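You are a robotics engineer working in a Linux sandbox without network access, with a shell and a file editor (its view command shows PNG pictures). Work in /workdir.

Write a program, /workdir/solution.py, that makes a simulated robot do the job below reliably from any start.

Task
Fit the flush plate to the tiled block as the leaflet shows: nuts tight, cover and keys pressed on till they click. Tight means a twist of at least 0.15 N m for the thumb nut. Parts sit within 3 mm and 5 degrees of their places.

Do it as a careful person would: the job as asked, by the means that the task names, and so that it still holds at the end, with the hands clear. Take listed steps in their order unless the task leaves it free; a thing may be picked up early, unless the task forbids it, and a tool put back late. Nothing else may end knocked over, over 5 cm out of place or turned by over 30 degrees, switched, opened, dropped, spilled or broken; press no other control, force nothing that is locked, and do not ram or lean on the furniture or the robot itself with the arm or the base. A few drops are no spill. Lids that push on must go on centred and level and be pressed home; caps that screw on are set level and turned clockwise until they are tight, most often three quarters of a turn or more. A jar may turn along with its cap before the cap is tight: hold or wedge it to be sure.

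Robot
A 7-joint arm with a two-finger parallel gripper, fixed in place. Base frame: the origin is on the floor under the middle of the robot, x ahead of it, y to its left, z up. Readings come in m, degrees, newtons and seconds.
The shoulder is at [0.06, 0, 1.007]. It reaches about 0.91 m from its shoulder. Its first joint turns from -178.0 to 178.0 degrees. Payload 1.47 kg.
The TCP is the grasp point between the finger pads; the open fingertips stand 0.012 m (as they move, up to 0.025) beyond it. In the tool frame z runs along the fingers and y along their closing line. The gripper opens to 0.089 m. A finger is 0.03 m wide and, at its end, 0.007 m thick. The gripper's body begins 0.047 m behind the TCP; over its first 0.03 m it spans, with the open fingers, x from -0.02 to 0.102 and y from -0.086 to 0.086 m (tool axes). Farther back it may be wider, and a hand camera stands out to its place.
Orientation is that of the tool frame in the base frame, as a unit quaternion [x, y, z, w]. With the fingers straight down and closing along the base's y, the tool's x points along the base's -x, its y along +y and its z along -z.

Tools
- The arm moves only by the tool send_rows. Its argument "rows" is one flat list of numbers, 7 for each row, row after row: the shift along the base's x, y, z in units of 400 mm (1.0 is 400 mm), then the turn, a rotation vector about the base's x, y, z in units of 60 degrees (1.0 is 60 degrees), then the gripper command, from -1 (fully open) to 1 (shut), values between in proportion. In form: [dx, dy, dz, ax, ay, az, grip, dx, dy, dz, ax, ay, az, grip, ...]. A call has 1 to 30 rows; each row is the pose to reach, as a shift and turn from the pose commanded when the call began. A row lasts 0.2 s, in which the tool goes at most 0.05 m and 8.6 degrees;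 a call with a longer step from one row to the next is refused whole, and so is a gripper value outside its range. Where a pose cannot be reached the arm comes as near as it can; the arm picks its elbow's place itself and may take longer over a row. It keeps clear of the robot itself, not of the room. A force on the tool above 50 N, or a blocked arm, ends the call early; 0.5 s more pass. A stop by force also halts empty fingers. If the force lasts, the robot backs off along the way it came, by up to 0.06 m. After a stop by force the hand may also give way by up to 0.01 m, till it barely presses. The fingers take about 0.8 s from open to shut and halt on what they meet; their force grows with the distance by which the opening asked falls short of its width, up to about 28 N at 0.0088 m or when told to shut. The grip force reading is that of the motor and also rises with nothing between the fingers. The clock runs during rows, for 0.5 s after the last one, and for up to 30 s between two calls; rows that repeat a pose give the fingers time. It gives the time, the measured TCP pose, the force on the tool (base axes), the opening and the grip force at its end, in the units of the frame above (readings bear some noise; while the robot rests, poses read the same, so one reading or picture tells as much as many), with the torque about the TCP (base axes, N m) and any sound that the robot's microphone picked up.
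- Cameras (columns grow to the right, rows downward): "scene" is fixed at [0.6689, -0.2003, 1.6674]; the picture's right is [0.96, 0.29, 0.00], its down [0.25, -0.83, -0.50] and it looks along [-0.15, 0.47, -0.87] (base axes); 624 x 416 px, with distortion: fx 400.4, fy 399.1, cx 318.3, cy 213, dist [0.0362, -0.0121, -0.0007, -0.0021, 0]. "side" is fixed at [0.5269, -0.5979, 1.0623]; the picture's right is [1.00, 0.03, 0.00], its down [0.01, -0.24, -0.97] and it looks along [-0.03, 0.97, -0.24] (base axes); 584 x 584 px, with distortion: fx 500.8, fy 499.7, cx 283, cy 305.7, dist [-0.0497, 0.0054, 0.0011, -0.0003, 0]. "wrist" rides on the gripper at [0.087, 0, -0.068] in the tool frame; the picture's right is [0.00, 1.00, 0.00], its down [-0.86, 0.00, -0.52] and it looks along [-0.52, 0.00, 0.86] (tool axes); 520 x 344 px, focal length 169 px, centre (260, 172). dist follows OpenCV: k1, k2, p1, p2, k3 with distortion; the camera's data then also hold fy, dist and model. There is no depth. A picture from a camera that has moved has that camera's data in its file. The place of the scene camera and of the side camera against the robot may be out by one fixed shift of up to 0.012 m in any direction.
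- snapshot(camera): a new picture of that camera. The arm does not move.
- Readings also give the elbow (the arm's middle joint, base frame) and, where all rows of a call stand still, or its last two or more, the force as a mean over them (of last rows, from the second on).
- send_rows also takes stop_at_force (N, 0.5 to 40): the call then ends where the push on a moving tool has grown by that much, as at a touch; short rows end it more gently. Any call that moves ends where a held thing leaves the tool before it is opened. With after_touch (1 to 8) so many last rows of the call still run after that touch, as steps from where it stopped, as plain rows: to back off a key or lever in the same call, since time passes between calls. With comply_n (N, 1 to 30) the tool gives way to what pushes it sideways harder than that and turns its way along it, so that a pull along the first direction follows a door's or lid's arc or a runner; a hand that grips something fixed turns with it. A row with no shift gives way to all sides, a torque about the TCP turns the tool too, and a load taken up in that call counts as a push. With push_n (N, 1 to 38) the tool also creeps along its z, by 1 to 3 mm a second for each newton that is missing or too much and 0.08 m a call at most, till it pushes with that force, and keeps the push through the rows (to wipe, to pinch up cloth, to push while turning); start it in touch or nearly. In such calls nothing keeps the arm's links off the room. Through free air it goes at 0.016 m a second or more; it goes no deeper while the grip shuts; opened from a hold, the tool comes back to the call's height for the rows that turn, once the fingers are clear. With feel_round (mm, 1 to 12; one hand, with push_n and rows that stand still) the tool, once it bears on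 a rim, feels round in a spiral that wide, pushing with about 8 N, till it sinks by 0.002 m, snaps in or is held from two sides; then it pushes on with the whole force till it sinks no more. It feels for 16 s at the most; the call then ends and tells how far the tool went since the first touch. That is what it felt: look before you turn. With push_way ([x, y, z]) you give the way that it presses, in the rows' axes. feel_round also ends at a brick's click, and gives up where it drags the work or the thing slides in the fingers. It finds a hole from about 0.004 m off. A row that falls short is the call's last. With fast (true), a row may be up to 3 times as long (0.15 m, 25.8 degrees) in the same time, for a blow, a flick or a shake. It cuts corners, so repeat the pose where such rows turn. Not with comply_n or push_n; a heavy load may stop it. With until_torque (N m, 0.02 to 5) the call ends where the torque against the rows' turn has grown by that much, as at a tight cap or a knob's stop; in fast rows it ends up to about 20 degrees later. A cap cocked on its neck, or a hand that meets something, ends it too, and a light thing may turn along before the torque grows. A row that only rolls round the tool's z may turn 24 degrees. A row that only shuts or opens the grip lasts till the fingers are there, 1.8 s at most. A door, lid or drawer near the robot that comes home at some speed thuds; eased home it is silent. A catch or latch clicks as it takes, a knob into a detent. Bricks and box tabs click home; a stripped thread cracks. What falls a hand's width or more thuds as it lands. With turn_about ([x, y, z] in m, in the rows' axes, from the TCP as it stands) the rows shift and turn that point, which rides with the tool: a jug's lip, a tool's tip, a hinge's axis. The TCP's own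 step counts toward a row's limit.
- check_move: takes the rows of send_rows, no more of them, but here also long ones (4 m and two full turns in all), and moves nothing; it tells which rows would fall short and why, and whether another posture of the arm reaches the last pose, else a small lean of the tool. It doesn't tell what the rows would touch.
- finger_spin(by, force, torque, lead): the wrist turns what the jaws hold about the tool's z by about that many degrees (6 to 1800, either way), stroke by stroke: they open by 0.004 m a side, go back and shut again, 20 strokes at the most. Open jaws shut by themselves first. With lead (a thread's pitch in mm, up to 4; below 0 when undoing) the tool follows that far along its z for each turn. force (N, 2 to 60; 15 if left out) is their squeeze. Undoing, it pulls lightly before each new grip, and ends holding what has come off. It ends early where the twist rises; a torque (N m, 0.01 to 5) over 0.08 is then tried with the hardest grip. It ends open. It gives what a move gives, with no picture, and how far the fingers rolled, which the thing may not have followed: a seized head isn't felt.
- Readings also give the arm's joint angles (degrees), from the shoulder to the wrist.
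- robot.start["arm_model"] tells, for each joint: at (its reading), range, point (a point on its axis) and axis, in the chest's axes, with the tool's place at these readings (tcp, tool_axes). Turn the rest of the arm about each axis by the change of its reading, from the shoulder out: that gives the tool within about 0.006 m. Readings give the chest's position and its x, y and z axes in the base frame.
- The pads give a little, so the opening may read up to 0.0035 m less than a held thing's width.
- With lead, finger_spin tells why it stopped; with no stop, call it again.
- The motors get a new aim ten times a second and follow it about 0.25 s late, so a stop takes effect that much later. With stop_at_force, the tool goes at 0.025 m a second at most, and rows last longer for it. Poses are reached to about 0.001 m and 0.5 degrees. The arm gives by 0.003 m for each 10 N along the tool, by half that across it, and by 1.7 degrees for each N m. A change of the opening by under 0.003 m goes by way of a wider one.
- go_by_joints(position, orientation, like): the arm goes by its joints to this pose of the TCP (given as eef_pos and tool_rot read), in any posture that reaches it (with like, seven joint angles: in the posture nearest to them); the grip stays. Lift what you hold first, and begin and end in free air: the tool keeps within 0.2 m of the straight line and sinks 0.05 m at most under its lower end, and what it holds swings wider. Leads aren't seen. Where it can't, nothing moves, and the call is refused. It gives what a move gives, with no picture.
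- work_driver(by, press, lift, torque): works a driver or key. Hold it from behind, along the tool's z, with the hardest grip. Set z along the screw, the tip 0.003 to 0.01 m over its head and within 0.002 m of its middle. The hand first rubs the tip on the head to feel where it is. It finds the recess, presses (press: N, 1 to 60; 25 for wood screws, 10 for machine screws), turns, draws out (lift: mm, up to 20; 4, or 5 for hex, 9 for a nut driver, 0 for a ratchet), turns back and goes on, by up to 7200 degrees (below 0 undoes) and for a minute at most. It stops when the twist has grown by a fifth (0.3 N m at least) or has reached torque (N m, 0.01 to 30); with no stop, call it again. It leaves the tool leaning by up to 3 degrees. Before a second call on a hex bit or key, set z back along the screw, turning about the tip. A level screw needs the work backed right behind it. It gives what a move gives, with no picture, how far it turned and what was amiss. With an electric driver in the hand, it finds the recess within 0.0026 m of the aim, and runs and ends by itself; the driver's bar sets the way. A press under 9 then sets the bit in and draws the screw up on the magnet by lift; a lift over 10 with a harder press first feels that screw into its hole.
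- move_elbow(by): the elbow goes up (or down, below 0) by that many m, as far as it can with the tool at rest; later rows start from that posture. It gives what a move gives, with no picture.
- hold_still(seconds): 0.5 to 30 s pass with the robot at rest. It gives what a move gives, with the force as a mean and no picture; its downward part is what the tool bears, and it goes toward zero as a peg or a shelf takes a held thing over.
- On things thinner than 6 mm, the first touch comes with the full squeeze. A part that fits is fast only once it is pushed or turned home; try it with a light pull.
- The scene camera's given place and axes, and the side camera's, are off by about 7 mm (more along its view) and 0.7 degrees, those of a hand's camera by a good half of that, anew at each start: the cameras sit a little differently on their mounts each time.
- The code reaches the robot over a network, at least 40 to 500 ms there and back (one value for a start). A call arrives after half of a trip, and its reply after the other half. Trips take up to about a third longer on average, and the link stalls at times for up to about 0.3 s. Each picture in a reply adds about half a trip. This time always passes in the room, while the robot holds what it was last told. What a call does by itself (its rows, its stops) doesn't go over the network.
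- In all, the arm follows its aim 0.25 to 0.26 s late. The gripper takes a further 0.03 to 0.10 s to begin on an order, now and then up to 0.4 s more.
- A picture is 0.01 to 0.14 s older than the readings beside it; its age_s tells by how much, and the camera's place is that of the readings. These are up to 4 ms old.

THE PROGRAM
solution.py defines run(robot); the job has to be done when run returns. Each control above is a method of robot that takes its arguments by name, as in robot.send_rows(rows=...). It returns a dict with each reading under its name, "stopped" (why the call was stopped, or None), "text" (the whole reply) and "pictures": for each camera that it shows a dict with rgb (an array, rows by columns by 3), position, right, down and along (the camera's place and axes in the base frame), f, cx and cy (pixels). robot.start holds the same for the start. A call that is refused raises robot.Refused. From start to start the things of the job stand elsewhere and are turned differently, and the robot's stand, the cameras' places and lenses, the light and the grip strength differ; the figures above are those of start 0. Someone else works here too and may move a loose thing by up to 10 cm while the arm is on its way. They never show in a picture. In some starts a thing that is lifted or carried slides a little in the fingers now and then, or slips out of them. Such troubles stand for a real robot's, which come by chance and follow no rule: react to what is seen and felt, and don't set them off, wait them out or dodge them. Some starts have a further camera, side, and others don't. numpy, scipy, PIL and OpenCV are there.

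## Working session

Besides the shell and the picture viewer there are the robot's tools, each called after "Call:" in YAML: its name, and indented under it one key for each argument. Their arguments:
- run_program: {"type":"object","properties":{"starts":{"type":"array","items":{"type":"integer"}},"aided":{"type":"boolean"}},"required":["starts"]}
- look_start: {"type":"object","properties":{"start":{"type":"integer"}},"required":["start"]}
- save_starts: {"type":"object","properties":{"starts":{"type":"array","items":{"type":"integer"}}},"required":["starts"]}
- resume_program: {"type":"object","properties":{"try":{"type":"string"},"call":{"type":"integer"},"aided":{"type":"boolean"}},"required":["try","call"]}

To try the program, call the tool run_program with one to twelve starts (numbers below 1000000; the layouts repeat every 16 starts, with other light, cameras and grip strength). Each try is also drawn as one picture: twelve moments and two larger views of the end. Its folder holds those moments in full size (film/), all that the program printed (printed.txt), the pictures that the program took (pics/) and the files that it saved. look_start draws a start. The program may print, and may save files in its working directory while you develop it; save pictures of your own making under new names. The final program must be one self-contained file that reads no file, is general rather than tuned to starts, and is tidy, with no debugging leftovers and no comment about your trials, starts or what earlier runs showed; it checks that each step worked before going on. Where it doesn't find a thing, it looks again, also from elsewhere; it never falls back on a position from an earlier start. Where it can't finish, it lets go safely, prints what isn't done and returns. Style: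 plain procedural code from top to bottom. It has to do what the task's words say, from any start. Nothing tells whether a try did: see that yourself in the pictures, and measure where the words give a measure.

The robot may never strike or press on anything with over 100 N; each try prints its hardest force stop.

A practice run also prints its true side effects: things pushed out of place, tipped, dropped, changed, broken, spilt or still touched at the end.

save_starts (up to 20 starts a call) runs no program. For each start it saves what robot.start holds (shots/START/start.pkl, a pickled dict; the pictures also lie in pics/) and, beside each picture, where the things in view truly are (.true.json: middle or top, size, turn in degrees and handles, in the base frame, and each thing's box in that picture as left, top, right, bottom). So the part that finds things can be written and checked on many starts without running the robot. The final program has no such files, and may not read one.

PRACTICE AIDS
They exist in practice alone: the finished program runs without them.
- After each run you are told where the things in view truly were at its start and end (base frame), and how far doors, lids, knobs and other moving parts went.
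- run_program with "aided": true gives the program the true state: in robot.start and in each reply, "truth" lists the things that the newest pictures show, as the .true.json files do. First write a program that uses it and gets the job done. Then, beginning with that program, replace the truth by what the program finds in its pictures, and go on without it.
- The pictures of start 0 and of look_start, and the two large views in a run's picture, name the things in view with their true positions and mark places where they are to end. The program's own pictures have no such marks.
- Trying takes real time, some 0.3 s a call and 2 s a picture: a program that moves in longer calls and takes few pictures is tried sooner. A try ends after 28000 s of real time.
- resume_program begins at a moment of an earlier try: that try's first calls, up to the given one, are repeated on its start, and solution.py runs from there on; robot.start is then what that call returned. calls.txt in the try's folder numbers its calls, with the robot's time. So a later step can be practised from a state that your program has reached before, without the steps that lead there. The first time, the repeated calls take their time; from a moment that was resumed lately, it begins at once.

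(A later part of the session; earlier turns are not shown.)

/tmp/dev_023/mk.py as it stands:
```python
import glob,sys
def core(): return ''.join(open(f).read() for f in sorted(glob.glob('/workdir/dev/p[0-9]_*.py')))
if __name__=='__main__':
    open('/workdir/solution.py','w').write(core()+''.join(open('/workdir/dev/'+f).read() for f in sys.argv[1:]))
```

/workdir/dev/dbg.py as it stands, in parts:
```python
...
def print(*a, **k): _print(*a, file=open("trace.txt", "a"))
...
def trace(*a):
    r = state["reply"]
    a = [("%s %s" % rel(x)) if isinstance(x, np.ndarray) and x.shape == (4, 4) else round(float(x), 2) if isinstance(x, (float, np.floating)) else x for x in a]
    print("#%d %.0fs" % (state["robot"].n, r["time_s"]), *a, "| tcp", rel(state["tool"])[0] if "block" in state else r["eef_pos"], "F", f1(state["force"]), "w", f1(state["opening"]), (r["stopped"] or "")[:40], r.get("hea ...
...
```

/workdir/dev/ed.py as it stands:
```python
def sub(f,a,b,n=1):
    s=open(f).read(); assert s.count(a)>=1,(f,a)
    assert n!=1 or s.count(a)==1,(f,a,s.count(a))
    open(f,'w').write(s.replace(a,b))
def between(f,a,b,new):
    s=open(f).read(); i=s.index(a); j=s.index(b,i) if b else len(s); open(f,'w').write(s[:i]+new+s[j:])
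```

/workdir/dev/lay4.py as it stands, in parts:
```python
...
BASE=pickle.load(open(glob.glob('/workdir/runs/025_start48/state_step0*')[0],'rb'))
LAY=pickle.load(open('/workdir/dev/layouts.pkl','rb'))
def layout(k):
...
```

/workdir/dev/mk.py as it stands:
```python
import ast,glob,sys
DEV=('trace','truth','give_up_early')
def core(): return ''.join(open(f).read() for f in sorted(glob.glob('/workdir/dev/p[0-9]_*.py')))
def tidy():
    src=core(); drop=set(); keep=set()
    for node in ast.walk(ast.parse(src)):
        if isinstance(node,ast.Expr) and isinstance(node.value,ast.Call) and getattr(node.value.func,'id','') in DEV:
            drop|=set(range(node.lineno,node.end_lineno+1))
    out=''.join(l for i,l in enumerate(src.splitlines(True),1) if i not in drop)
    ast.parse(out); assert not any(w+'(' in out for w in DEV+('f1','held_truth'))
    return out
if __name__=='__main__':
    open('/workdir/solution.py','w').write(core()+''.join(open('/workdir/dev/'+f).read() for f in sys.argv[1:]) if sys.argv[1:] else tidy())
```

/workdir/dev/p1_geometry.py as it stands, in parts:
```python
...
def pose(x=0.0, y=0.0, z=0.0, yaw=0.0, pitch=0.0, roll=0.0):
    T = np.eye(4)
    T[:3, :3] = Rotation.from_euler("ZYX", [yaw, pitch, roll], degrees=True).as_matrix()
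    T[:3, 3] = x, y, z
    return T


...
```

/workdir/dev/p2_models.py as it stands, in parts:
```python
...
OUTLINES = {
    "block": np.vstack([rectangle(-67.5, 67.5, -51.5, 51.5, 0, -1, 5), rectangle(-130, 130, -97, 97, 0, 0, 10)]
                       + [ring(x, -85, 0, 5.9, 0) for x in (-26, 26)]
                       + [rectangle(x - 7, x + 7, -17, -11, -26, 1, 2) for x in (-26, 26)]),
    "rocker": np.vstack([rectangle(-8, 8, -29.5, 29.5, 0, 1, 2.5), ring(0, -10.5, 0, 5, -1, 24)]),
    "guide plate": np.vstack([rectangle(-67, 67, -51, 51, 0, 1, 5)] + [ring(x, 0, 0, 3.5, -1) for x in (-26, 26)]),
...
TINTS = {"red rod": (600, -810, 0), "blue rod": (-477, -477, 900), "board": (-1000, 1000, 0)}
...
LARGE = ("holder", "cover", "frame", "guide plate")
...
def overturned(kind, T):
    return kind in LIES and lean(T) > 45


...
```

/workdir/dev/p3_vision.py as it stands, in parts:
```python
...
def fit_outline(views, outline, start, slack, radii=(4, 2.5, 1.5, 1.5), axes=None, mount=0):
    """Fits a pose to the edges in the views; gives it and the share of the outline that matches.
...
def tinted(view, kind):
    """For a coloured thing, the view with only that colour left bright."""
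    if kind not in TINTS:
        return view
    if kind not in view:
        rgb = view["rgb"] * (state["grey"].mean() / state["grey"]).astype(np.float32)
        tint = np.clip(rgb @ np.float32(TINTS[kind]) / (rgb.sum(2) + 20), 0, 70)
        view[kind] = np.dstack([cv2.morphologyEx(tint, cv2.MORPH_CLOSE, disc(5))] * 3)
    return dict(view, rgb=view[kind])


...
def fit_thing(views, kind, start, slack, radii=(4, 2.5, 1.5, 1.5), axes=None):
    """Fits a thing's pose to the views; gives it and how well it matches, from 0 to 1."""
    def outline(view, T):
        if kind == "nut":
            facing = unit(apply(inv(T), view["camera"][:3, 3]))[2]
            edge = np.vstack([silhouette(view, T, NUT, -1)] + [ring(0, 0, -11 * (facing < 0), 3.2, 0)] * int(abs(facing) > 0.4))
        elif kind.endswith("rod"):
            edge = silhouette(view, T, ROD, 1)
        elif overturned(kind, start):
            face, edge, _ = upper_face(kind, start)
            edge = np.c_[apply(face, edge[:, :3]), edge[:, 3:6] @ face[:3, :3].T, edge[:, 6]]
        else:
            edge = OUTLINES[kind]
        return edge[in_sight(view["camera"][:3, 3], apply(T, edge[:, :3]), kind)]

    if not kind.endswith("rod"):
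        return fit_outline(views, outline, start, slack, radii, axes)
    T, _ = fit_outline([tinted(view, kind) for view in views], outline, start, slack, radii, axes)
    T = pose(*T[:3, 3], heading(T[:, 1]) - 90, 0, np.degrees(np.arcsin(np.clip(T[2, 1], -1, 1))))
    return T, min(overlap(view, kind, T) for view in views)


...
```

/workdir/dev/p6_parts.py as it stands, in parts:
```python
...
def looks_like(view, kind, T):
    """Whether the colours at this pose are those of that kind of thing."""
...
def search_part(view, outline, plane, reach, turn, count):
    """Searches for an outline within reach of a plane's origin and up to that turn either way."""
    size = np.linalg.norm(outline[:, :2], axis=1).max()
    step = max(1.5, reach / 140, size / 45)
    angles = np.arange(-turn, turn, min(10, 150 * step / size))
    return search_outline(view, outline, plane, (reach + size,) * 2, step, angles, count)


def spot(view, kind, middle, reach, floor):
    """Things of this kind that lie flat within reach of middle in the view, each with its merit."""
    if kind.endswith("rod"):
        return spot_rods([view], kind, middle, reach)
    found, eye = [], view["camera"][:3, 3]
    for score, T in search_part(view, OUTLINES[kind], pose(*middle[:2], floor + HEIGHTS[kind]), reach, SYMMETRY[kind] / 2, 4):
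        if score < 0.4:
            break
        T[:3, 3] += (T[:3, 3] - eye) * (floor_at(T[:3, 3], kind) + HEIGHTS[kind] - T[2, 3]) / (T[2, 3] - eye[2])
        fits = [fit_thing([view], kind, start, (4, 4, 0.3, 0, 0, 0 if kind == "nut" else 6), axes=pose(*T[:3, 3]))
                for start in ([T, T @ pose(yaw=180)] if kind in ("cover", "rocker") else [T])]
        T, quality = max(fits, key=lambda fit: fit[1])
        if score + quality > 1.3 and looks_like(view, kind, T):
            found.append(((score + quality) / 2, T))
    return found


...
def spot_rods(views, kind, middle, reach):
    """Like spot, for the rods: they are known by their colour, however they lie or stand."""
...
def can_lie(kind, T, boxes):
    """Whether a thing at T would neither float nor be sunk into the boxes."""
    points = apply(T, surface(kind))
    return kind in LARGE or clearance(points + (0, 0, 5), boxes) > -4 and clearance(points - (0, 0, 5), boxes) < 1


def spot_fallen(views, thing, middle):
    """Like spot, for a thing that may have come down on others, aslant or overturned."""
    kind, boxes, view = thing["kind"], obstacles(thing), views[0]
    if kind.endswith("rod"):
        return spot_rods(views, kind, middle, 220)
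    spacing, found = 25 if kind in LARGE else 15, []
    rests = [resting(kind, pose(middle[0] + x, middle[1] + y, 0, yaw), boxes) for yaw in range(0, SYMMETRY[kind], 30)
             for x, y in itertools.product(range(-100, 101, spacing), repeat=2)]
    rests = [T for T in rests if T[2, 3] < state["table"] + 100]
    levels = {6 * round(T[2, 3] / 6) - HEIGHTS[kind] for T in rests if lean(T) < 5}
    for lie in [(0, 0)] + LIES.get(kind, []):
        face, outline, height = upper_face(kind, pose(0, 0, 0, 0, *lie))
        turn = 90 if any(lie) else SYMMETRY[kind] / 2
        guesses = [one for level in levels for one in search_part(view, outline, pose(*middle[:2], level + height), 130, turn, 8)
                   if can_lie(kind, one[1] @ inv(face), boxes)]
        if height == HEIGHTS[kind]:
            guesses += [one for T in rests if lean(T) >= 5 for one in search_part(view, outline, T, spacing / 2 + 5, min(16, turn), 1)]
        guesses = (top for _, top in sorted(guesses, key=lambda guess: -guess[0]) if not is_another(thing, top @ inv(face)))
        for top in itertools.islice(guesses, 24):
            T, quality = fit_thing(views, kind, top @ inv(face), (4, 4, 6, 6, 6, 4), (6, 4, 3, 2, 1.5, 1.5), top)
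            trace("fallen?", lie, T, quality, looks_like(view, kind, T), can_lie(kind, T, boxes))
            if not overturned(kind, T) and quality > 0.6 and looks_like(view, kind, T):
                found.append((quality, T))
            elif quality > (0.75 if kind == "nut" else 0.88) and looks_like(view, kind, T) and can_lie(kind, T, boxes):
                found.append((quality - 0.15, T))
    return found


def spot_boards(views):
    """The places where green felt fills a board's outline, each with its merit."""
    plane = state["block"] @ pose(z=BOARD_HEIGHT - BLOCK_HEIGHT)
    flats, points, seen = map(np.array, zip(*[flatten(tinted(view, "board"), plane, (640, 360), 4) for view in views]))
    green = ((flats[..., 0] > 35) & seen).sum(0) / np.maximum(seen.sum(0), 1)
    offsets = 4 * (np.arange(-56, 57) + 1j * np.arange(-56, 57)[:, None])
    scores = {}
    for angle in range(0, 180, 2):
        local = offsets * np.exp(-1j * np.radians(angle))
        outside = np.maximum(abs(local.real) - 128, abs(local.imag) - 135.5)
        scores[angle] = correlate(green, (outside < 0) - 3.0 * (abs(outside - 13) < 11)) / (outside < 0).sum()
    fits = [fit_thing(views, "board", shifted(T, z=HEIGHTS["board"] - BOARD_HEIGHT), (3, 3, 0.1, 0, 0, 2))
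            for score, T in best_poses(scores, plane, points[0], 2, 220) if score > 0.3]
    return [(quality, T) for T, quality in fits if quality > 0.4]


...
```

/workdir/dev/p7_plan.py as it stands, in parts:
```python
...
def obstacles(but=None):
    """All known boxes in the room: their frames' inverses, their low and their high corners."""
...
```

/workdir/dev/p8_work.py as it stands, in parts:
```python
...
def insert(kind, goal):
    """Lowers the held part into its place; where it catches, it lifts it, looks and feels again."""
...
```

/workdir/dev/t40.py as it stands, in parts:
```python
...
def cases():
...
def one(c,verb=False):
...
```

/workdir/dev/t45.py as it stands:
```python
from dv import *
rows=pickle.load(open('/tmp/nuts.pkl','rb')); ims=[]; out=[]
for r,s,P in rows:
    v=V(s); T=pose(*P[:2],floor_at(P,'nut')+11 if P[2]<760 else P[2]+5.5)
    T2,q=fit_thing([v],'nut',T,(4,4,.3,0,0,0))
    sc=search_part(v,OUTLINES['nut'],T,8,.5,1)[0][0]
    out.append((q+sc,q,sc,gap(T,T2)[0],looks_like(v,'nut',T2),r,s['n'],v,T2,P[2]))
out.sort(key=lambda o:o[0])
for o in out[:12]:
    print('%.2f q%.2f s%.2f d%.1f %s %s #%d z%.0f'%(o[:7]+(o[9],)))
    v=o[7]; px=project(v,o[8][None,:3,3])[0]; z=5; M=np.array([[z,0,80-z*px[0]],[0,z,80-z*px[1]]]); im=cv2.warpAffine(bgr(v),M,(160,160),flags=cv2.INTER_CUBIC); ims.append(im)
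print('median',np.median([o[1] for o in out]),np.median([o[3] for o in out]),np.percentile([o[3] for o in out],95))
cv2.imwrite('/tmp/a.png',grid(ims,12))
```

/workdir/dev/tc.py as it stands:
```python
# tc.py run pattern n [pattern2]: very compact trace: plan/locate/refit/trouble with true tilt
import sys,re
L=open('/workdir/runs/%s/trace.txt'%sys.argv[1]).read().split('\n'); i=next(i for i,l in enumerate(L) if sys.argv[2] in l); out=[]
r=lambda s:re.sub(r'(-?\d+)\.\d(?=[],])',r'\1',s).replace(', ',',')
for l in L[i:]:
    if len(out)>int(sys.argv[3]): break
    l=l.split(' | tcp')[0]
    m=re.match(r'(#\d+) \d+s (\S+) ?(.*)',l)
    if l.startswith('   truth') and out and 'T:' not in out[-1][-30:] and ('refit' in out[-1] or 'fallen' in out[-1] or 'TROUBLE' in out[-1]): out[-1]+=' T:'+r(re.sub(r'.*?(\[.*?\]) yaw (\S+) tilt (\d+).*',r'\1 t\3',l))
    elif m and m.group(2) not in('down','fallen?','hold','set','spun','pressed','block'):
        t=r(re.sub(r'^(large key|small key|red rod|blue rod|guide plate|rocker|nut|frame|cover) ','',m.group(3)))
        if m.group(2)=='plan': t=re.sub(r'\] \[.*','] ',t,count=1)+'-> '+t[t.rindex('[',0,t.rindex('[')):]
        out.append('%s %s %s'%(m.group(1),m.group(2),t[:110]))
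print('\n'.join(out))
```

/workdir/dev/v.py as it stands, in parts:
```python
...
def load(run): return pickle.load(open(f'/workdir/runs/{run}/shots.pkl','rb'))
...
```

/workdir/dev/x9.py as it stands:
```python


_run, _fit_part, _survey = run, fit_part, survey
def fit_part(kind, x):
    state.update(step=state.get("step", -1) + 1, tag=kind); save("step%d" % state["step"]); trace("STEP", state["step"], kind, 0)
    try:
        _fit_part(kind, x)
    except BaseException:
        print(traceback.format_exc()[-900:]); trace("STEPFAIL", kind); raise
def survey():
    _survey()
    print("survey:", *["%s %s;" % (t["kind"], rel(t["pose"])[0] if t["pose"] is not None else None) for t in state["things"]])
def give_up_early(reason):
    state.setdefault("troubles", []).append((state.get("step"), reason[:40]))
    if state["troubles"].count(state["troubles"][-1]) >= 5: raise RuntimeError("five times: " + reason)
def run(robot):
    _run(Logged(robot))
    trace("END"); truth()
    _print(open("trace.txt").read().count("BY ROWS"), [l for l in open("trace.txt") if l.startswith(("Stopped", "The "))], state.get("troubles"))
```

View /tmp/a.png

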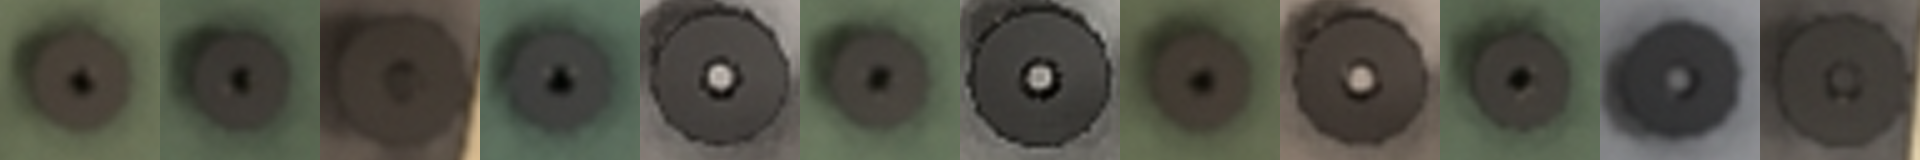

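```bash
cd /workdir/dev; cat > /tmp/e.py <<'E'
import sys; sys.path.insert(0,'/workdir/dev')
from ed import *
f='p3_vision.py'
sub(f,'''    """For a coloured thing, the view with only that colour left bright."""
    if kind not in TINTS:''','''    """For a coloured thing, the view with only that colour left bright; for the dark nut, with the felt lightened."""
    if kind == "nut":
        return dict(view, rgb=view["rgb"] + 0.5 * tinted(view, "board")["rgb"])
    if kind not in TINTS:''')
sub(f,'''    if not kind.endswith("rod"):
        return fit_outline(views, outline, start, slack, radii, axes)
    T, _ = fit_outline([tinted(view, kind) for view in views], outline, start, slack, radii, axes)
''','''    T, quality = fit_outline([view if kind == "board" else tinted(view, kind) for view in views], outline, start, slack, radii, axes)
    if not kind.endswith("rod"):
        return T, quality
''')
f='p6_parts.py'
sub(f,'search_part(view, OUTLINES[kind], pose(*middle','search_part(tinted(view, kind), OUTLINES[kind], pose(*middle')
sub(f,'kind, boxes, view = thing["kind"], obstacles(thing), views[0]\n    if kind.endswith("rod"):\n        return spot_rods(views, kind, middle, 220)\n    spacing, found = 25 if kind in LARGE else 15, []','kind, boxes = thing["kind"], obstacles(thing)\n    if kind.endswith("rod"):\n        return spot_rods(views, kind, middle, 220)\n    view, spacing, found = tinted(views[0], kind), 25 if kind in LARGE else 15, []')
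between(f,'            trace("fallen?"','def spot_boards','''            trace("fallen?", lie, T, quality, looks_like(views[0], kind, T), can_lie(kind, T, boxes))
            if quality > 0.6 and looks_like(views[0], kind, T):
                if not overturned(kind, T):
                    found.append((quality, T))
                elif quality > (0.75 if kind == "nut" else 0.88) and can_lie(kind, T, boxes):
                    found.append((quality - 0.15, T))
    return found


''')
sub('t45.py',"search_part(v,","search_part(tinted(v,'nut'),")
E
python3 /tmp/e.py; export OMP_NUM_THREADS=1; python3 t45.py; cat > t46.py <<'E'
from t40 import *
for c in pickle.load(open('/tmp/cases.pkl','rb')):
    if c[2]['tag']=='nut' or (c[0][-3:],c[2]['n']) in (('106',63),('t82',76),('t82',62),('t82',68),('104',84)):
        g,s=one(c)
        if not g or 'lean 9' in s or 'rocker' in s: print(g,s)
E
python3 t46.py
```

```text
1.29 q0.70 s0.59 d0.2 True 114 #361 z801
1.32 q0.60 s0.72 d0.7 True 106 #184 z795
1.36 q0.50 s0.86 d0.9 True t85 #210 z795
1.37 q0.72 s0.65 d0.6 True 112 #193 z795
1.37 q0.78 s0.60 d0.4 True 115 #230 z801
1.40 q0.58 s0.82 d1.1 True t91 #253 z795
1.42 q0.68 s0.74 d0.3 True 113 #332 z795
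1.42 q0.62 s0.80 d0.8 True t84 #203 z795
1.43 q0.56 s0.87 d0.6 True t81 #273 z795
1.43 q0.54 s0.89 d0.7 True t89 #218 z795
1.43 q1.00 s0.43 d0.9 True t85 #182 z745
1.44 q0.58 s0.86 d0.8 True t87 #178 z795
median 0.875 0.4986234739162232 0.9269479268602974
True start82 #62 rocker true [35] -> err 1.8 lean 35 at [-41.8, -20.9, -2.0] [0.93] 19s
True start82 #68 rocker true [] -> None [] 13s
True start82 #76 rocker true [35] -> err 1.7 lean 34 at [-41.7, -21.2, -2.5] [0.94] 16s
True start90 #161 nut true [90] -> err 1.5 lean 91 at [282.0, -53.5, -27.9] [0.73] 2s
False start104 #84 rocker true [114] -> None [] 20s
True start106 #63 rocker true [40] -> err 2.1 lean 33 at [21.2, 8.7, -4.1] [0.8] 18s
False start107 #204 nut true [90] -> None [] 3s
False start107 #219 nut true [90] -> err 7.4 lean 7 at [178.1, 3.3, -30.8] [0.64] 2s
True start108 #248 nut true [90] -> err 0.9 lean 91 at [103.4, -85.0, 10.4] [0.79] 3s
False start108 #254 nut true [90] -> None [] 2s
True start110 #172 nut true [90] -> err 0.7 lean 91 at [11.9, -22.1, 11.9] [0.63] 2s
True start110 #191 nut true [90] -> err 1.3 lean 91 at [12.3, -22.0, 10.1] [0.69] 2s
```

```bash
cd /workdir/dev; python3 mk.py dbg.py x9.py; python3 -c "exec(open('/workdir/solution.py').read())"
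```

```text
(no output)
```

Call:
run_program:
  starts: [120,121,122,123,124,125,126,127,128,129,130,131]
  aided: true

```text
start 120: the program ran to its end; ended at 1046 s after 382 calls; force stops 1, the hardest at 63 N; side effects: none; picture: runs/035_start120/film.png
truly, at the start (base frame, m): rocker middle [0.373, 0.231, 0.748], turned 99.0 degrees; push rod middle [0.608, -0.001, 0.747], turned 66.0 degrees; rocker middle [0.401, 0.39, 0.754], turned 170.0 degrees; push rod middle [0.442, -0.248, 0.753], turned 151.0 degrees; guide plate middle [0.41, 0.522, 0.754], turned -89.0 degrees; mounting frame middle [0.554, 0.465, 0.753], turned -89.0 degrees; thumb nut middle [0.582, -0.353, 0.745], turned -10.0 degrees; thumb nut middle [0.451, -0.378, 0.745], turned 65.0 degrees; cover plate middle [0.575, -0.151, 0.758], turned -90.0 degrees; large flush key middle [0.384, 0.155, 0.748], turned 170.0 degrees; small flush key middle [0.39, 0.038, 0.748], turned -164.0 degrees; tiled block middle [0.54, 0.145, 0.769], turned -90.0 degrees
truly, at the end (base frame, m): rocker middle [0.551, 0.171, 0.768], turned -90.0 degrees; rocker middle [0.55, 0.12, 0.768], turned -90.0 degrees; push rod middle [0.54, 0.119, 0.779], turned 173.0 degrees; guide plate middle [0.54, 0.145, 0.789], turned -90.0 degrees; mounting frame middle [0.54, 0.146, 0.793], turned -90.0 degrees; thumb nut middle [0.54, 0.227, 0.795], turned -2.0 degrees; thumb nut middle [0.539, 0.063, 0.795], turned 71.0 degrees; cover plate middle [0.539, 0.145, 0.798], turned -90.0 degrees; large flush key middle [0.54, 0.174, 0.808], turned -90.0 degrees; small flush key middle [0.539, 0.117, 0.808], turned -90.0 degrees; tiled block middle [0.539, 0.145, 0.769], turned -90.0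 degrees; key board middle [0.515, -0.152, 0.758], turned -90.0 degrees; flush plate leaflet middle [0.84, 0.145, 0.873], turned -90.0 degrees; rocker board middle [0.492, 0.465, 0.744], turned -89.0 degrees
0 ['The flush plate is fitted.\n'] [(6, 'the red rod is not where it was'), (6, 'the fingers did not close on the red rod'), (6, 'the arm did not get where it was sent (s'), (6, 'the arm did not get where it was sent (s')]

start 121: the program ran to its end; ended at 742 s after 289 calls; force stops 0; side effects: none; picture: runs/035_start121/film.png
truly, at the start (base frame, m): rocker middle [0.156, 0.488, 0.748], turned -132.0 degrees; push rod middle [0.704, 0.063, 0.753], turned 59.0 degrees; rocker middle [0.392, 0.294, 0.748], turned 117.0 degrees; push rod middle [0.586, 0.104, 0.756], turned -14.0 degrees; guide plate middle [0.195, 0.574, 0.754], turned -45.0 degrees; mounting frame middle [0.337, 0.634, 0.753], turned -45.0 degrees; thumb nut middle [0.59, 0.054, 0.745], turned 105.0 degrees; thumb nut middle [0.613, 0.009, 0.745], turned -176.0 degrees; cover plate middle [0.764, 0.198, 0.758], turned -45.0 degrees; large flush key middle [0.461, 0.221, 0.748], turned 97.0 degrees; small flush key middle [0.769, -0.07, 0.748], turned 56.0 degrees; rocker board middle [0.293, 0.59, 0.744], turned -45.0 degrees
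truly, at the end (base frame, m): rocker middle [0.553, 0.367, 0.768], turned -45.0 degrees; push rod middle [0.509, 0.396, 0.779], turned -69.0 degrees; rocker middle [0.516, 0.404, 0.768], turned -45.0 degrees; push rod middle [0.545, 0.36, 0.779], turned 146.0 degrees; guide plate middle [0.527, 0.378, 0.789], turned -45.0 degrees; mounting frame middle [0.527, 0.378, 0.793], turned 135.0 degrees; thumb nut middle [0.469, 0.436, 0.795], turned 101.0 degrees; thumb nut middle [0.585, 0.32, 0.795], turned 177.0 degrees; cover plate middle [0.527, 0.378, 0.798], turned -45.0 degrees; large flush key middle [0.506, 0.399, 0.808], turned 135.0 degrees; small flush key middle [0.547, 0.358, 0.808], turned -45.0 degrees; tiled block middle [0.527, 0.378, 0.769], turned -45.0 degrees; key board middle [0.721, 0.156, 0.758], turned -45.0 degrees; flush plate leaflet middle [0.683, 0.65, 0.873], turned -57.0 degrees; rocker board middle [0.293, 0.59, 0.744], turned -45.0 degrees
0 ['The flush plate is fitted.\n'] None

start 122: the program ran to its end; ended at 775 s after 330 calls; force stops 0; side effects: none; picture: runs/035_start122/film.png
truly, at the start (base frame, m): rocker middle [0.28, 0.252, 0.748], turned -3.0 degrees; push rod middle [0.688, -0.13, 0.747], turned 124.0 degrees; rocker middle [0.087, 0.393, 0.748], turned -144.0 degrees; push rod middle [0.552, -0.015, 0.753], turned 121.0 degrees; guide plate middle [0.153, 0.489, 0.754], turned -46.0 degrees; mounting frame middle [0.296, 0.546, 0.753], turned -46.0 degrees; thumb nut middle [0.64, -0.16, 0.745], turned 69.0 degrees; thumb nut middle [0.612, -0.046, 0.751], turned -9.0 degrees; cover plate middle [0.693, 0.127, 0.758], turned -45.0 degrees; large flush key middle [0.528, 0.087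, 0.754], turned -45.0 degrees; small flush key middle [0.806, -0.112, 0.748], turned 21.0 degrees; tiled block middle [0.456, 0.308, 0.769], turned -45.0 degrees; flush plate leaflet middle [0.668, 0.52, 0.873], turned -45.0 degrees; rocker board middle [0.251, 0.503, 0.744], turned -46.0 degrees; key board middle [0.651, 0.085, 0.758], turned -45.0 degrees
truly, at the end (base frame, m): rocker middle [0.445, 0.333, 0.768], turned -45.0 degrees; push rod middle [0.437, 0.327, 0.779], turned 0.0 degrees; rocker middle [0.481, 0.297, 0.768], turned -45.0 degrees; push rod middle [0.474, 0.289, 0.779], turned -144.0 degrees; guide plate middle [0.455, 0.308, 0.789], turned -45.0 degrees; mounting frame middle [0.457, 0.308, 0.793], turned 135.0 degrees; thumb nut middle [0.514, 0.25, 0.795], turned 63.0 degrees; thumb nut middle [0.398, 0.365, 0.795], turned -21.0 degrees; cover plate middle [0.456, 0.307, 0.798], turned -45.0 degrees; large flush key middle [0.435, 0.328, 0.808], turned -45.0 degrees; small flush key middle [0.476, 0.288, 0.808], turned -45.0 degrees; tiled block middle [0.456, 0.307, 0.769], turned -45.0 degrees; key board middle [0.651, 0.085, 0.758], turned -45.0 degrees; flush plate leaflet middle [0.668, 0.52, 0.873], turned -45.0 degrees; rocker board middle [0.251, 0.503, 0.744], turned -46.0 degrees
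0 ['The flush plate is fitted.\n'] None

start 123: the program ran to its end; ended at 1056 s after 463 calls; force stops 0; side effects: none; picture: runs/035_start123/film.png
truly, at the start (base frame, m): rocker middle [0.188, 0.334, 0.748], turned -134.0 degrees; push rod middle [0.522, -0.042, 0.747], turned 112.0 degrees; rocker middle [0.291, 0.241, 0.748], turned -100.0 degrees; push rod middle [0.625, 0.321, 0.756], turned -29.0 degrees; guide plate middle [0.105, 0.531, 0.754], turned -47.0 degrees; mounting frame middle [0.25, 0.585, 0.753], turned -47.0 degrees; thumb nut middle [0.727, -0.026, 0.745], turned -131.0 degrees; thumb nut middle [0.661, -0.149, 0.745], turned -133.0 degrees; cover plate middle [0.658, 0.163, 0.758], turned -45.0 degrees; large flush key middle [0.718, -0.11, 0.748], turned 148.0 degrees; small flush key middle [0.393, 0.169, 0.748], turned 41.0 degrees; tiled block middle [0.421, 0.343, 0.769], turned -45.0 degrees; rocker board middle [0.204, 0.543, 0.744], turned -47.0 degrees
truly, at the end (base frame, m): rocker middle [0.447, 0.33, 0.768], turned -45.0 degrees; push rod middle [0.403, 0.36, 0.779], turned 42.0 degrees; rocker middle [0.411, 0.366, 0.768], turned -45.0 degrees; push rod middle [0.439, 0.322, 0.779], turned -152.0 degrees; guide plate middle [0.421, 0.341, 0.789], turned -46.0 degrees; mounting frame middle [0.421, 0.342, 0.793], turned 134.0 degrees; thumb nut middle [0.364, 0.399, 0.795], turned 169.0 degrees; thumb nut middle [0.478, 0.282, 0.795], turned -148.0 degrees; cover plate middle [0.421, 0.341, 0.798], turned -46.0 degrees; large flush key middle [0.401, 0.361, 0.808], turned -46.0 degrees; small flush key middle [0.44, 0.32, 0.808], turned -46.0 degrees; tiled block middle [0.421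, 0.341, 0.769], turned -46.0 degrees; key board middle [0.615, 0.12, 0.758], turned -45.0 degrees; flush plate leaflet middle [0.628, 0.559, 0.873], turned -42.0 degrees; rocker board middle [0.204, 0.543, 0.744], turned -47.0 degrees
0 ['The flush plate is fitted.\n'] [(3, 'the arm did not get where it was sent (s'), (4, 'the arm did not get where it was sent (s'), (8, 'the arm did not get where it was sent (s')]

start 124: the program ran to its end; ended at 913 s after 353 calls; force stops 0; side effects: none; picture: runs/035_start124/film.png
truly, at the start (base frame, m): rocker middle [0.263, 0.318, 0.748], turned 170.0 degrees; push rod middle [0.783, 0.067, 0.747], turned 92.0 degrees; rocker middle [0.076, 0.478, 0.748], turned 33.0 degrees; push rod middle [0.751, 0.023, 0.747], turned 89.0 degrees; guide plate middle [0.156, 0.56, 0.754], turned -44.0 degrees; mounting frame middle [0.297, 0.621, 0.753], turned -44.0 degrees; thumb nut middle [0.719, 0.013, 0.745], turned -77.0 degrees; thumb nut middle [0.414, 0.139, 0.745], turned -120.0 degrees; cover plate middle [0.693, 0.198, 0.758], turned -45.0 degrees; large flush key middle [0.382, 0.225, 0.748], turned 169.0 degrees; small flush key middle [0.532, 0.032, 0.748], turned 36.0 degrees; key board middle [0.651, 0.156, 0.758], turned -45.0 degrees
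truly, at the end (base frame, m): rocker middle [0.445, 0.405, 0.768], turned -45.0 degrees; push rod middle [0.437, 0.396, 0.779], turned -47.0 degrees; rocker middle [0.481, 0.368, 0.768], turned -45.0 degrees; push rod middle [0.473, 0.36, 0.779], turned 54.0 degrees; guide plate middle [0.455, 0.378, 0.789], turned -45.0 degrees; mounting frame middle [0.456, 0.378, 0.793], turned 135.0 degrees; thumb nut middle [0.514, 0.32, 0.795], turned -77.0 degrees; thumb nut middle [0.398, 0.436, 0.795], turned -129.0 degrees; cover plate middle [0.456, 0.378, 0.798], turned -45.0 degrees; large flush key middle [0.436, 0.399, 0.808], turned 135.0 degrees; small flush key middle [0.476, 0.358, 0.808], turned -45.0 degrees; tiled block middle [0.456, 0.378, 0.769], turned -45.0 degrees; key board middle [0.648, 0.158, 0.758], turned -45.0 degrees; flush plate leaflet middle [0.598, 0.661, 0.873], turned -50.0 degrees; rocker board middle [0.254, 0.577, 0.744], turned -44.0 degrees
truly, parts that move: teal mailer front wall turns from 90 (shut) to 0 (open) degrees: 0 at the start, 0 to 0 on the way, 0 at the end; teal mailer left front ear turns from 90 (shut) to 0 (open) degrees: -0 at the start, -0 to -0 on the way, -0 at the end; teal mailer right front ear turns from 90 (shut) to 0 (open) degrees: -0 at the start, -0 to -0 on the way, -0 at the end
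0 ['The flush plate is fitted.\n'] [(5, 'the fingers did not close on the nut')]

start 125: the program ran to its end; ended at 966 s after 358 calls; force stops 0; side effects: none; picture: runs/035_start125/film.png
truly, at the start (base frame, m): rocker middle [0.333, 0.458, 0.754], turned 74.0 degrees; push rod middle [0.694, 0.323, 0.752], turned -128.0 degrees; rocker middle [0.168, 0.464, 0.748], turned 61.0 degrees; push rod middle [0.564, 0.22, 0.747], turned 130.0 degrees; guide plate middle [0.217, 0.565, 0.754], turned -42.0 degrees; mounting frame middle [0.357, 0.632, 0.753], turned -42.0 degrees; thumb nut middle [0.737, -0.063, 0.745], turned 134.0 degrees; thumb nut middle [0.887, 0.069, 0.745], turned -102.0 degrees; cover plate middle [0.764, 0.198, 0.758], turned -45.0 degrees; large flush key middle [0.36, 0.334, 0.748], turned 147.0 degrees; small flush key middle [0.653, 0.104, 0.754], turned -45.0 degrees
truly, at the end (base frame, m): rocker middle [0.515, 0.404, 0.768], turned -45.0 degrees; push rod middle [0.508, 0.396, 0.779], turned 39.0 degrees; rocker middle [0.553, 0.367, 0.768], turned -45.0 degrees; push rod middle [0.545, 0.359, 0.779], turned 43.0 degrees; guide plate middle [0.527, 0.378, 0.789], turned -45.0 degrees; mounting frame middle [0.526, 0.379, 0.793], turned 135.0 degrees; thumb nut middle [0.585, 0.32, 0.795], turned 179.0 degrees; thumb nut middle [0.469, 0.436, 0.795], turned -61.0 degrees; cover plate middle [0.527, 0.378, 0.798], turned -45.0 degrees; large flush key middle [0.506, 0.399, 0.808], turned 135.0 degrees; small flush key middle [0.547, 0.359, 0.808], turned -45.0 degrees; tiled block middle [0.527, 0.378, 0.769], turned -45.0 degrees; key board middle [0.721, 0.156, 0.758], turned -45.0 degrees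; flush plate leaflet middle [0.742, 0.588, 0.873], turned -51.0 degrees; rocker board middle [0.315, 0.586, 0.744], turned -42.0 degrees
truly, parts that move: teal mailer front wall turns from 90 (shut) to 0 (open) degrees: 0 at the start, 0 to 0 on the way, 0 at the end; teal mailer right front ear turns from 90 (shut) to 0 (open) degrees: -0 at the start, -0 to -0 on the way, -0 at the end; teal mailer left front ear turns from 90 (shut) to 0 (open) degrees: -0 at the start, -0 to -0 on the way, -0 at the end; teal mailer left outer wall turns from 90 (shut) to 0 (open) degrees: 0 at the start, 0 to 0 on the way, 0 at the end; teal mailer left inner wall turns from 90 (shut) to 0 (open) degrees: 0 at the start, 0 to 0 on the way, 0 at the end; teal mailer right wall top turns from 90 (shut) to 0 (open) degrees: 0 at the start, 0 to 0 on the way, 0 at the end; teal mailer right inner wall turns from 90 (shut) to 0 (open) degrees: 0 at the start, 0 to 0 on the way, 0 at the end
0 ['The flush plate is fitted.\n'] [(0, 'the rocker is not where it was'), (2, 'the arm did not get where it was sent (s')]

start 126: the program ran to its end; ended at 891 s after 370 calls; force stops 0; side effects: none; picture: runs/035_start126/film.png
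truly, at the start (base frame, m): rocker middle [0.328, -0.185, 0.748], turned -158.0 degrees; push rod middle [0.305, -0.585, 0.747], turned -143.0 degrees; rocker middle [0.346, 0.045, 0.754], turned 73.0 degrees; push rod middle [0.427, -0.52, 0.753], turned 151.0 degrees; guide plate middle [0.355, 0.15, 0.754], turned -85.0 degrees; mounting frame middle [0.502, 0.104, 0.753], turned -85.0 degrees; thumb nut middle [0.363, -0.649, 0.745], turned 113.0 degrees; thumb nut middle [0.518, -0.693, 0.745], turned -49.0 degrees; cover plate middle [0.53, -0.5, 0.758], turned -90.0 degrees; large flush key middle [0.385, -0.412, 0.754], turned -90.0 degrees; small flush key middle [0.315, -0.275, 0.748], turned 94.0 degrees; rocker board middle [0.44, 0.099, 0.744], turned -85.0 degrees; tiled block middle [0.49, -0.205, 0.769], turned -90.0 degrees
truly, at the end (base frame, m): rocker middle [0.501, -0.179, 0.768], turned -90.0 degrees; push rod middle [0.491, -0.179, 0.779], turned -14.0 degrees; rocker middle [0.501, -0.231, 0.768], turned -90.0 degrees; push rod middle [0.49, -0.23, 0.779], turned 154.0 degrees; guide plate middle [0.491, -0.204, 0.789], turned -90.0 degrees; mounting frame middle [0.491, -0.206, 0.793], turned 90.0 degrees; thumb nut middle [0.49, -0.123, 0.795], turned 176.0 degrees; thumb nut middle [0.49, -0.287, 0.795], turned -44.0 degrees; cover plate middle [0.49, -0.205, 0.798], turned -90.0 degrees; large flush key middle [0.49, -0.176, 0.808], turned -90.0 degrees; small flush key middle [0.49, -0.233, 0.808], turned 90.0 degrees; tiled block middle [0.49, -0.205, 0.769], turned -90.0 degrees; key board middle [0.47, -0.5, 0.758], turned -90.0 degrees; flush plate leaflet middle [0.79, -0.228, 0.873], turned -83.0 degrees; rocker board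 middle [0.44, 0.099, 0.744], turned -85.0 degrees
0 ['The flush plate is fitted.\n'] [(0, 'the rocker is not where it was')]

start 127: the program ran to its end; ended at 1161 s after 486 calls; force stops 0; side effects: none; picture: runs/035_start127/film.png
truly, at the start (base frame, m): rocker middle [0.288, 0.229, 0.748], turned 157.0 degrees; push rod middle [0.561, 0.102, 0.753], turned -83.0 degrees; rocker middle [0.187, 0.377, 0.754], turned -177.0 degrees; push rod middle [0.45, 0.013, 0.747], turned -103.0 degrees; guide plate middle [0.108, 0.479, 0.754], turned -41.0 degrees; mounting frame middle [0.246, 0.549, 0.753], turned -41.0 degrees; thumb nut middle [0.513, 0.11, 0.751], turned 71.0 degrees; thumb nut middle [0.554, -0.069, 0.745], turned 15.0 degrees; cover plate middle [0.702, 0.133, 0.758], turned -46.0 degrees; large flush key middle [0.821, -0.035, 0.748], turned -65.0 degrees; small flush key middle [0.735, -0.145, 0.748], turned -48.0 degrees; key board middle [0.659, 0.091, 0.758], turned -46.0 degrees
truly, at the end (base frame, m): rocker middle [0.445, 0.333, 0.768], turned -45.0 degrees; push rod middle [0.437, 0.327, 0.779], turned 56.0 degrees; rocker middle [0.482, 0.297, 0.768], turned -45.0 degrees; push rod middle [0.475, 0.289, 0.779], turned -14.0 degrees; guide plate middle [0.456, 0.308, 0.789], turned -45.0 degrees; mounting frame middle [0.456, 0.308, 0.793], turned 135.0 degrees; thumb nut middle [0.398, 0.365, 0.795], turned 120.0 degrees; thumb nut middle [0.514, 0.25, 0.795], turned 9.0 degrees; cover plate middle [0.456, 0.308, 0.798], turned -45.0 degrees; large flush key middle [0.436, 0.328, 0.808], turned -45.0 degrees; small flush key middle [0.476, 0.288, 0.808], turned -45.0 degrees; tiled block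 middle [0.456, 0.308, 0.769], turned -45.0 degrees; key board middle [0.659, 0.091, 0.758], turned -46.0 degrees; flush plate leaflet middle [0.705, 0.482, 0.873], turned -44.0 degrees; rocker board middle [0.205, 0.502, 0.744], turned -41.0 degrees
0 ['The flush plate is fitted.\n'] [(7, 'the arm did not get where it was sent (s'), (7, 'the blue rod was not found'), (7, 'the blue rod is not where it was'), (7, 'the blue rod was not found')]

start 128: the program ran to its end; ended at 764 s after 287 calls; force stops 0; side effects: none; picture: runs/035_start128/film.png
truly, at the start (base frame, m): rocker middle [0.312, 0.517, 0.754], turned -143.0 degrees; push rod middle [0.778, 0.007, 0.747], turned -49.0 degrees; rocker middle [0.314, 0.367, 0.748], turned -150.0 degrees; push rod middle [0.7, -0.053, 0.747], turned -172.0 degrees; guide plate middle [0.177, 0.606, 0.754], turned -48.0 degrees; mounting frame middle [0.322, 0.659, 0.753], turned -48.0 degrees; thumb nut middle [0.839, 0.133, 0.745], turned -125.0 degrees; thumb nut middle [0.478, 0.161, 0.745], turned -78.0 degrees; cover plate middle [0.728, 0.233, 0.758], turned -45.0 degrees; large flush key middle [0.413, 0.263, 0.748], turned -126.0 degrees; small flush key middle [0.664, 0.067, 0.754], turned 81.0 degrees; tiled block middle [0.491, 0.414, 0.769], turned -45.0 degrees; key board middle [0.686, 0.191, 0.758], turned -45.0 degrees
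truly, at the end (base frame, m): rocker middle [0.518, 0.402, 0.768], turned -45.0 degrees; push rod middle [0.473, 0.432, 0.779], turned 42.0 degrees; rocker middle [0.481, 0.439, 0.768], turned -45.0 degrees; push rod middle [0.51, 0.395, 0.779], turned -140.0 degrees; guide plate middle [0.491, 0.414, 0.789], turned -45.0 degrees; mounting frame middle [0.491, 0.413, 0.793], turned 135.0 degrees; thumb nut middle [0.549, 0.356, 0.795], turned -48.0 degrees; thumb nut middle [0.433, 0.472, 0.795], turned -90.0 degrees; cover plate middle [0.491, 0.414, 0.798], turned -45.0 degrees; large flush key middle [0.471, 0.434, 0.808], turned -45.0 degrees; small flush key middle [0.511, 0.394, 0.808], turned -45.0 degrees; tiled block middle [0.491, 0.414, 0.769], turned -45.0 degrees; key board middle [0.686, 0.191, 0.758], turned -45.0 degrees; flush plate leaflet middle [0.676, 0.655, 0.873], turned -48.0 degrees; rocker board middle [0.276, 0.618, 0.744], turned -48.0 degrees
0 ['The flush plate is fitted.\n'] None

start 129: the program ran to its end; ended at 767 s after 301 calls; force stops 0; side effects: none; picture: runs/035_start129/film.png
truly, at the start (base frame, m): rocker middle [0.319, 0.096, 0.748], turned -179.0 degrees; push rod middle [0.381, -0.4, 0.753], turned -8.0 degrees; rocker middle [0.349, -0.029, 0.748], turned -7.0 degrees; push rod middle [0.297, -0.569, 0.747], turned -79.0 degrees; guide plate middle [0.393, 0.24, 0.754], turned -88.0 degrees; mounting frame middle [0.538, 0.187, 0.753], turned -88.0 degrees; thumb nut middle [0.297, -0.365, 0.745], turned 27.0 degrees; thumb nut middle [0.377, -0.359, 0.751], turned 20.0 degrees; cover plate middle [0.53, -0.4, 0.758], turned -90.0 degrees; large flush key middle [0.334, -0.196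, 0.748], turned -35.0 degrees; small flush key middle [0.546, -0.594, 0.748], turned -113.0 degrees; tiled block middle [0.49, -0.105, 0.769], turned -90.0 degrees; rocker board middle [0.476, 0.185, 0.744], turned -88.0 degrees; flush plate leaflet middle [0.79, -0.159, 0.873], turned -95.0 degrees
truly, at the end (base frame, m): rocker middle [0.501, -0.131, 0.768], turned -90.0 degrees; push rod middle [0.491, -0.078, 0.779], turned 7.0 degrees; rocker middle [0.501, -0.079, 0.768], turned -90.0 degrees; push rod middle [0.49, -0.13, 0.779], turned 150.0 degrees; guide plate middle [0.491, -0.104, 0.789], turned -90.0 degrees; mounting frame middle [0.49, -0.104, 0.793], turned 90.0 degrees; thumb nut middle [0.49, -0.187, 0.795], turned -24.0 degrees; thumb nut middle [0.49, -0.023, 0.795], turned 31.0 degrees; cover plate middle [0.49, -0.105, 0.798], turned -90.0 degrees; large flush key middle [0.49, -0.076, 0.808], turned -90.0 degrees; small flush key middle [0.49, -0.133, 0.808], turned 90.0 degrees; tiled block middle [0.49, -0.105, 0.769], turned -90.0 degrees; key board middle [0.47, -0.4, 0.758], turned -90.0 degrees; flush plate leaflet middle [0.79, -0.159, 0.873], turned -95.0 degrees; rocker board middle [0.476, 0.185, 0.744], turned -88.0 degrees
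0 ['The flush plate is fitted.\n'] None

start 130: the program ran to its end; ended at 809 s after 323 calls; force stops 0; side effects: none; picture: runs/035_start130/film.png
truly, at the start (base frame, m): rocker middle [0.145, 0.494, 0.748], turned 10.0 degrees; push rod middle [0.593, 0.12, 0.753], turned 169.0 degrees; rocker middle [0.272, 0.431, 0.748], turned 86.0 degrees; push rod middle [0.494, 0.122, 0.747], turned 115.0 degrees; guide plate middle [0.117, 0.645, 0.754], turned -45.0 degrees; mounting frame middle [0.259, 0.704, 0.753], turned -45.0 degrees; thumb nut middle [0.398, 0.234, 0.745], turned 176.0 degrees; thumb nut middle [0.57, 0.084, 0.745], turned -67.0 degrees; cover plate middle [0.693, 0.269, 0.758], turned -45.0 degrees; large flush key middle [0.528, 0.228, 0.754], turned -45.0 degrees; small flush key middle [0.582, 0.175, 0.754], turned -45.0 degrees; key board middle [0.651, 0.226, 0.758], turned -45.0 degrees; tiled block middle [0.456, 0.449, 0.769], turned -45.0 degrees
truly, at the end (base frame, m): rocker middle [0.481, 0.439, 0.768], turned -46.0 degrees; push rod middle [0.439, 0.467, 0.779], turned 62.0 degrees; rocker middle [0.445, 0.474, 0.768], turned -45.0 degrees; push rod middle [0.475, 0.431, 0.779], turned -133.0 degrees; guide plate middle [0.457, 0.449, 0.789], turned -45.0 degrees; mounting frame middle [0.456, 0.448, 0.793], turned -45.0 degrees; thumb nut middle [0.398, 0.507, 0.795], turned 165.0 degrees; thumb nut middle [0.514, 0.391, 0.795], turned -76.0 degrees; cover plate middle [0.456, 0.449, 0.798], turned -45.0 degrees; large flush key middle [0.435, 0.469, 0.808], turned -45.0 degrees; small flush key middle [0.476, 0.429, 0.808], turned 135.0 degrees; tiled block middle [0.456, 0.449, 0.769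], turned -45.0 degrees; key board middle [0.651, 0.226, 0.758], turned -45.0 degrees; flush plate leaflet middle [0.659, 0.676, 0.873], turned -55.0 degrees; rocker board middle [0.215, 0.66, 0.744], turned -45.0 degrees
truly, parts that move: teal mailer front wall turns from 90 (shut) to 0 (open) degrees: 0 at the start, 0 to 0 on the way, 0 at the end; teal mailer right front ear turns from 90 (shut) to 0 (open) degrees: -0 at the start, -0 to -0 on the way, -0 at the end; teal mailer left front ear turns from 90 (shut) to 0 (open) degrees: -0 at the start, -0 to -0 on the way, -0 at the end; teal mailer left inner wall turns from 90 (shut) to 0 (open) degrees: 0 at the start, 0 to 0 on the way, 0 at the end; teal mailer right inner wall turns from 90 (shut) to 0 (open) degrees: 0 at the start, 0 to 0 on the way, 0 at the end
0 ['The flush plate is fitted.\n'] None

start 131: the program ran to its end; ended at 826 s after 348 calls; force stops 0; side effects: none; picture: runs/035_start131/film.png
truly, at the start (base frame, m): rocker middle [0.264, 0.457, 0.754], turned 128.0 degrees; push rod middle [0.71, 0.008, 0.747], turned -40.0 degrees; rocker middle [0.306, 0.333, 0.748], turned -91.0 degrees; push rod middle [0.777, 0.004, 0.747], turned 149.0 degrees; guide plate middle [0.161, 0.602, 0.754], turned -47.0 degrees; mounting frame middle [0.305, 0.658, 0.753], turned -47.0 degrees; thumb nut middle [0.442, 0.188, 0.745], turned -89.0 degrees; thumb nut middle [0.565, 0.074, 0.745], turned -118.0 degrees; cover plate middle [0.728, 0.233, 0.758], turned -45.0 degrees; large flush key middle [0.564, 0.193, 0.754], turned -45.0 degrees; small flush key middle [0.624, 0.109, 0.754], turned 87.0 degrees; rocker board middle [0.259, 0.615, 0.744], turned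 -47.0 degrees; tiled block middle [0.491, 0.414, 0.769], turned -45.0 degrees
truly, at the end (base frame, m): rocker middle [0.517, 0.403, 0.768], turned -45.0 degrees; push rod middle [0.473, 0.434, 0.779], turned 46.0 degrees; rocker middle [0.481, 0.439, 0.768], turned -45.0 degrees; push rod middle [0.51, 0.396, 0.779], turned -138.0 degrees; guide plate middle [0.492, 0.414, 0.789], turned -45.0 degrees; mounting frame middle [0.493, 0.414, 0.793], turned 135.0 degrees; thumb nut middle [0.434, 0.472, 0.795], turned -91.0 degrees; thumb nut middle [0.55, 0.356, 0.795], turned -122.0 degrees; cover plate middle [0.492, 0.414, 0.798], turned -45.0 degrees; large flush key middle [0.471, 0.434, 0.808], turned -45.0 degrees; small flush key middle [0.511, 0.394, 0.808], turned -45.0 degrees; tiled block middle [0.492, 0.414, 0.769], turned -45.0 degrees; key board middle [0.686, 0.191, 0.758], turned -45.0 degrees; flush plate leaflet middle [0.753, 0.582, 0.873], turned -41.0 degrees; rocker board middle [0.259, 0.615, 0.744], turned -47.0 degrees
0 ['The flush plate is fitted.\n'] [(0, 'the rocker is not where it was')]
```

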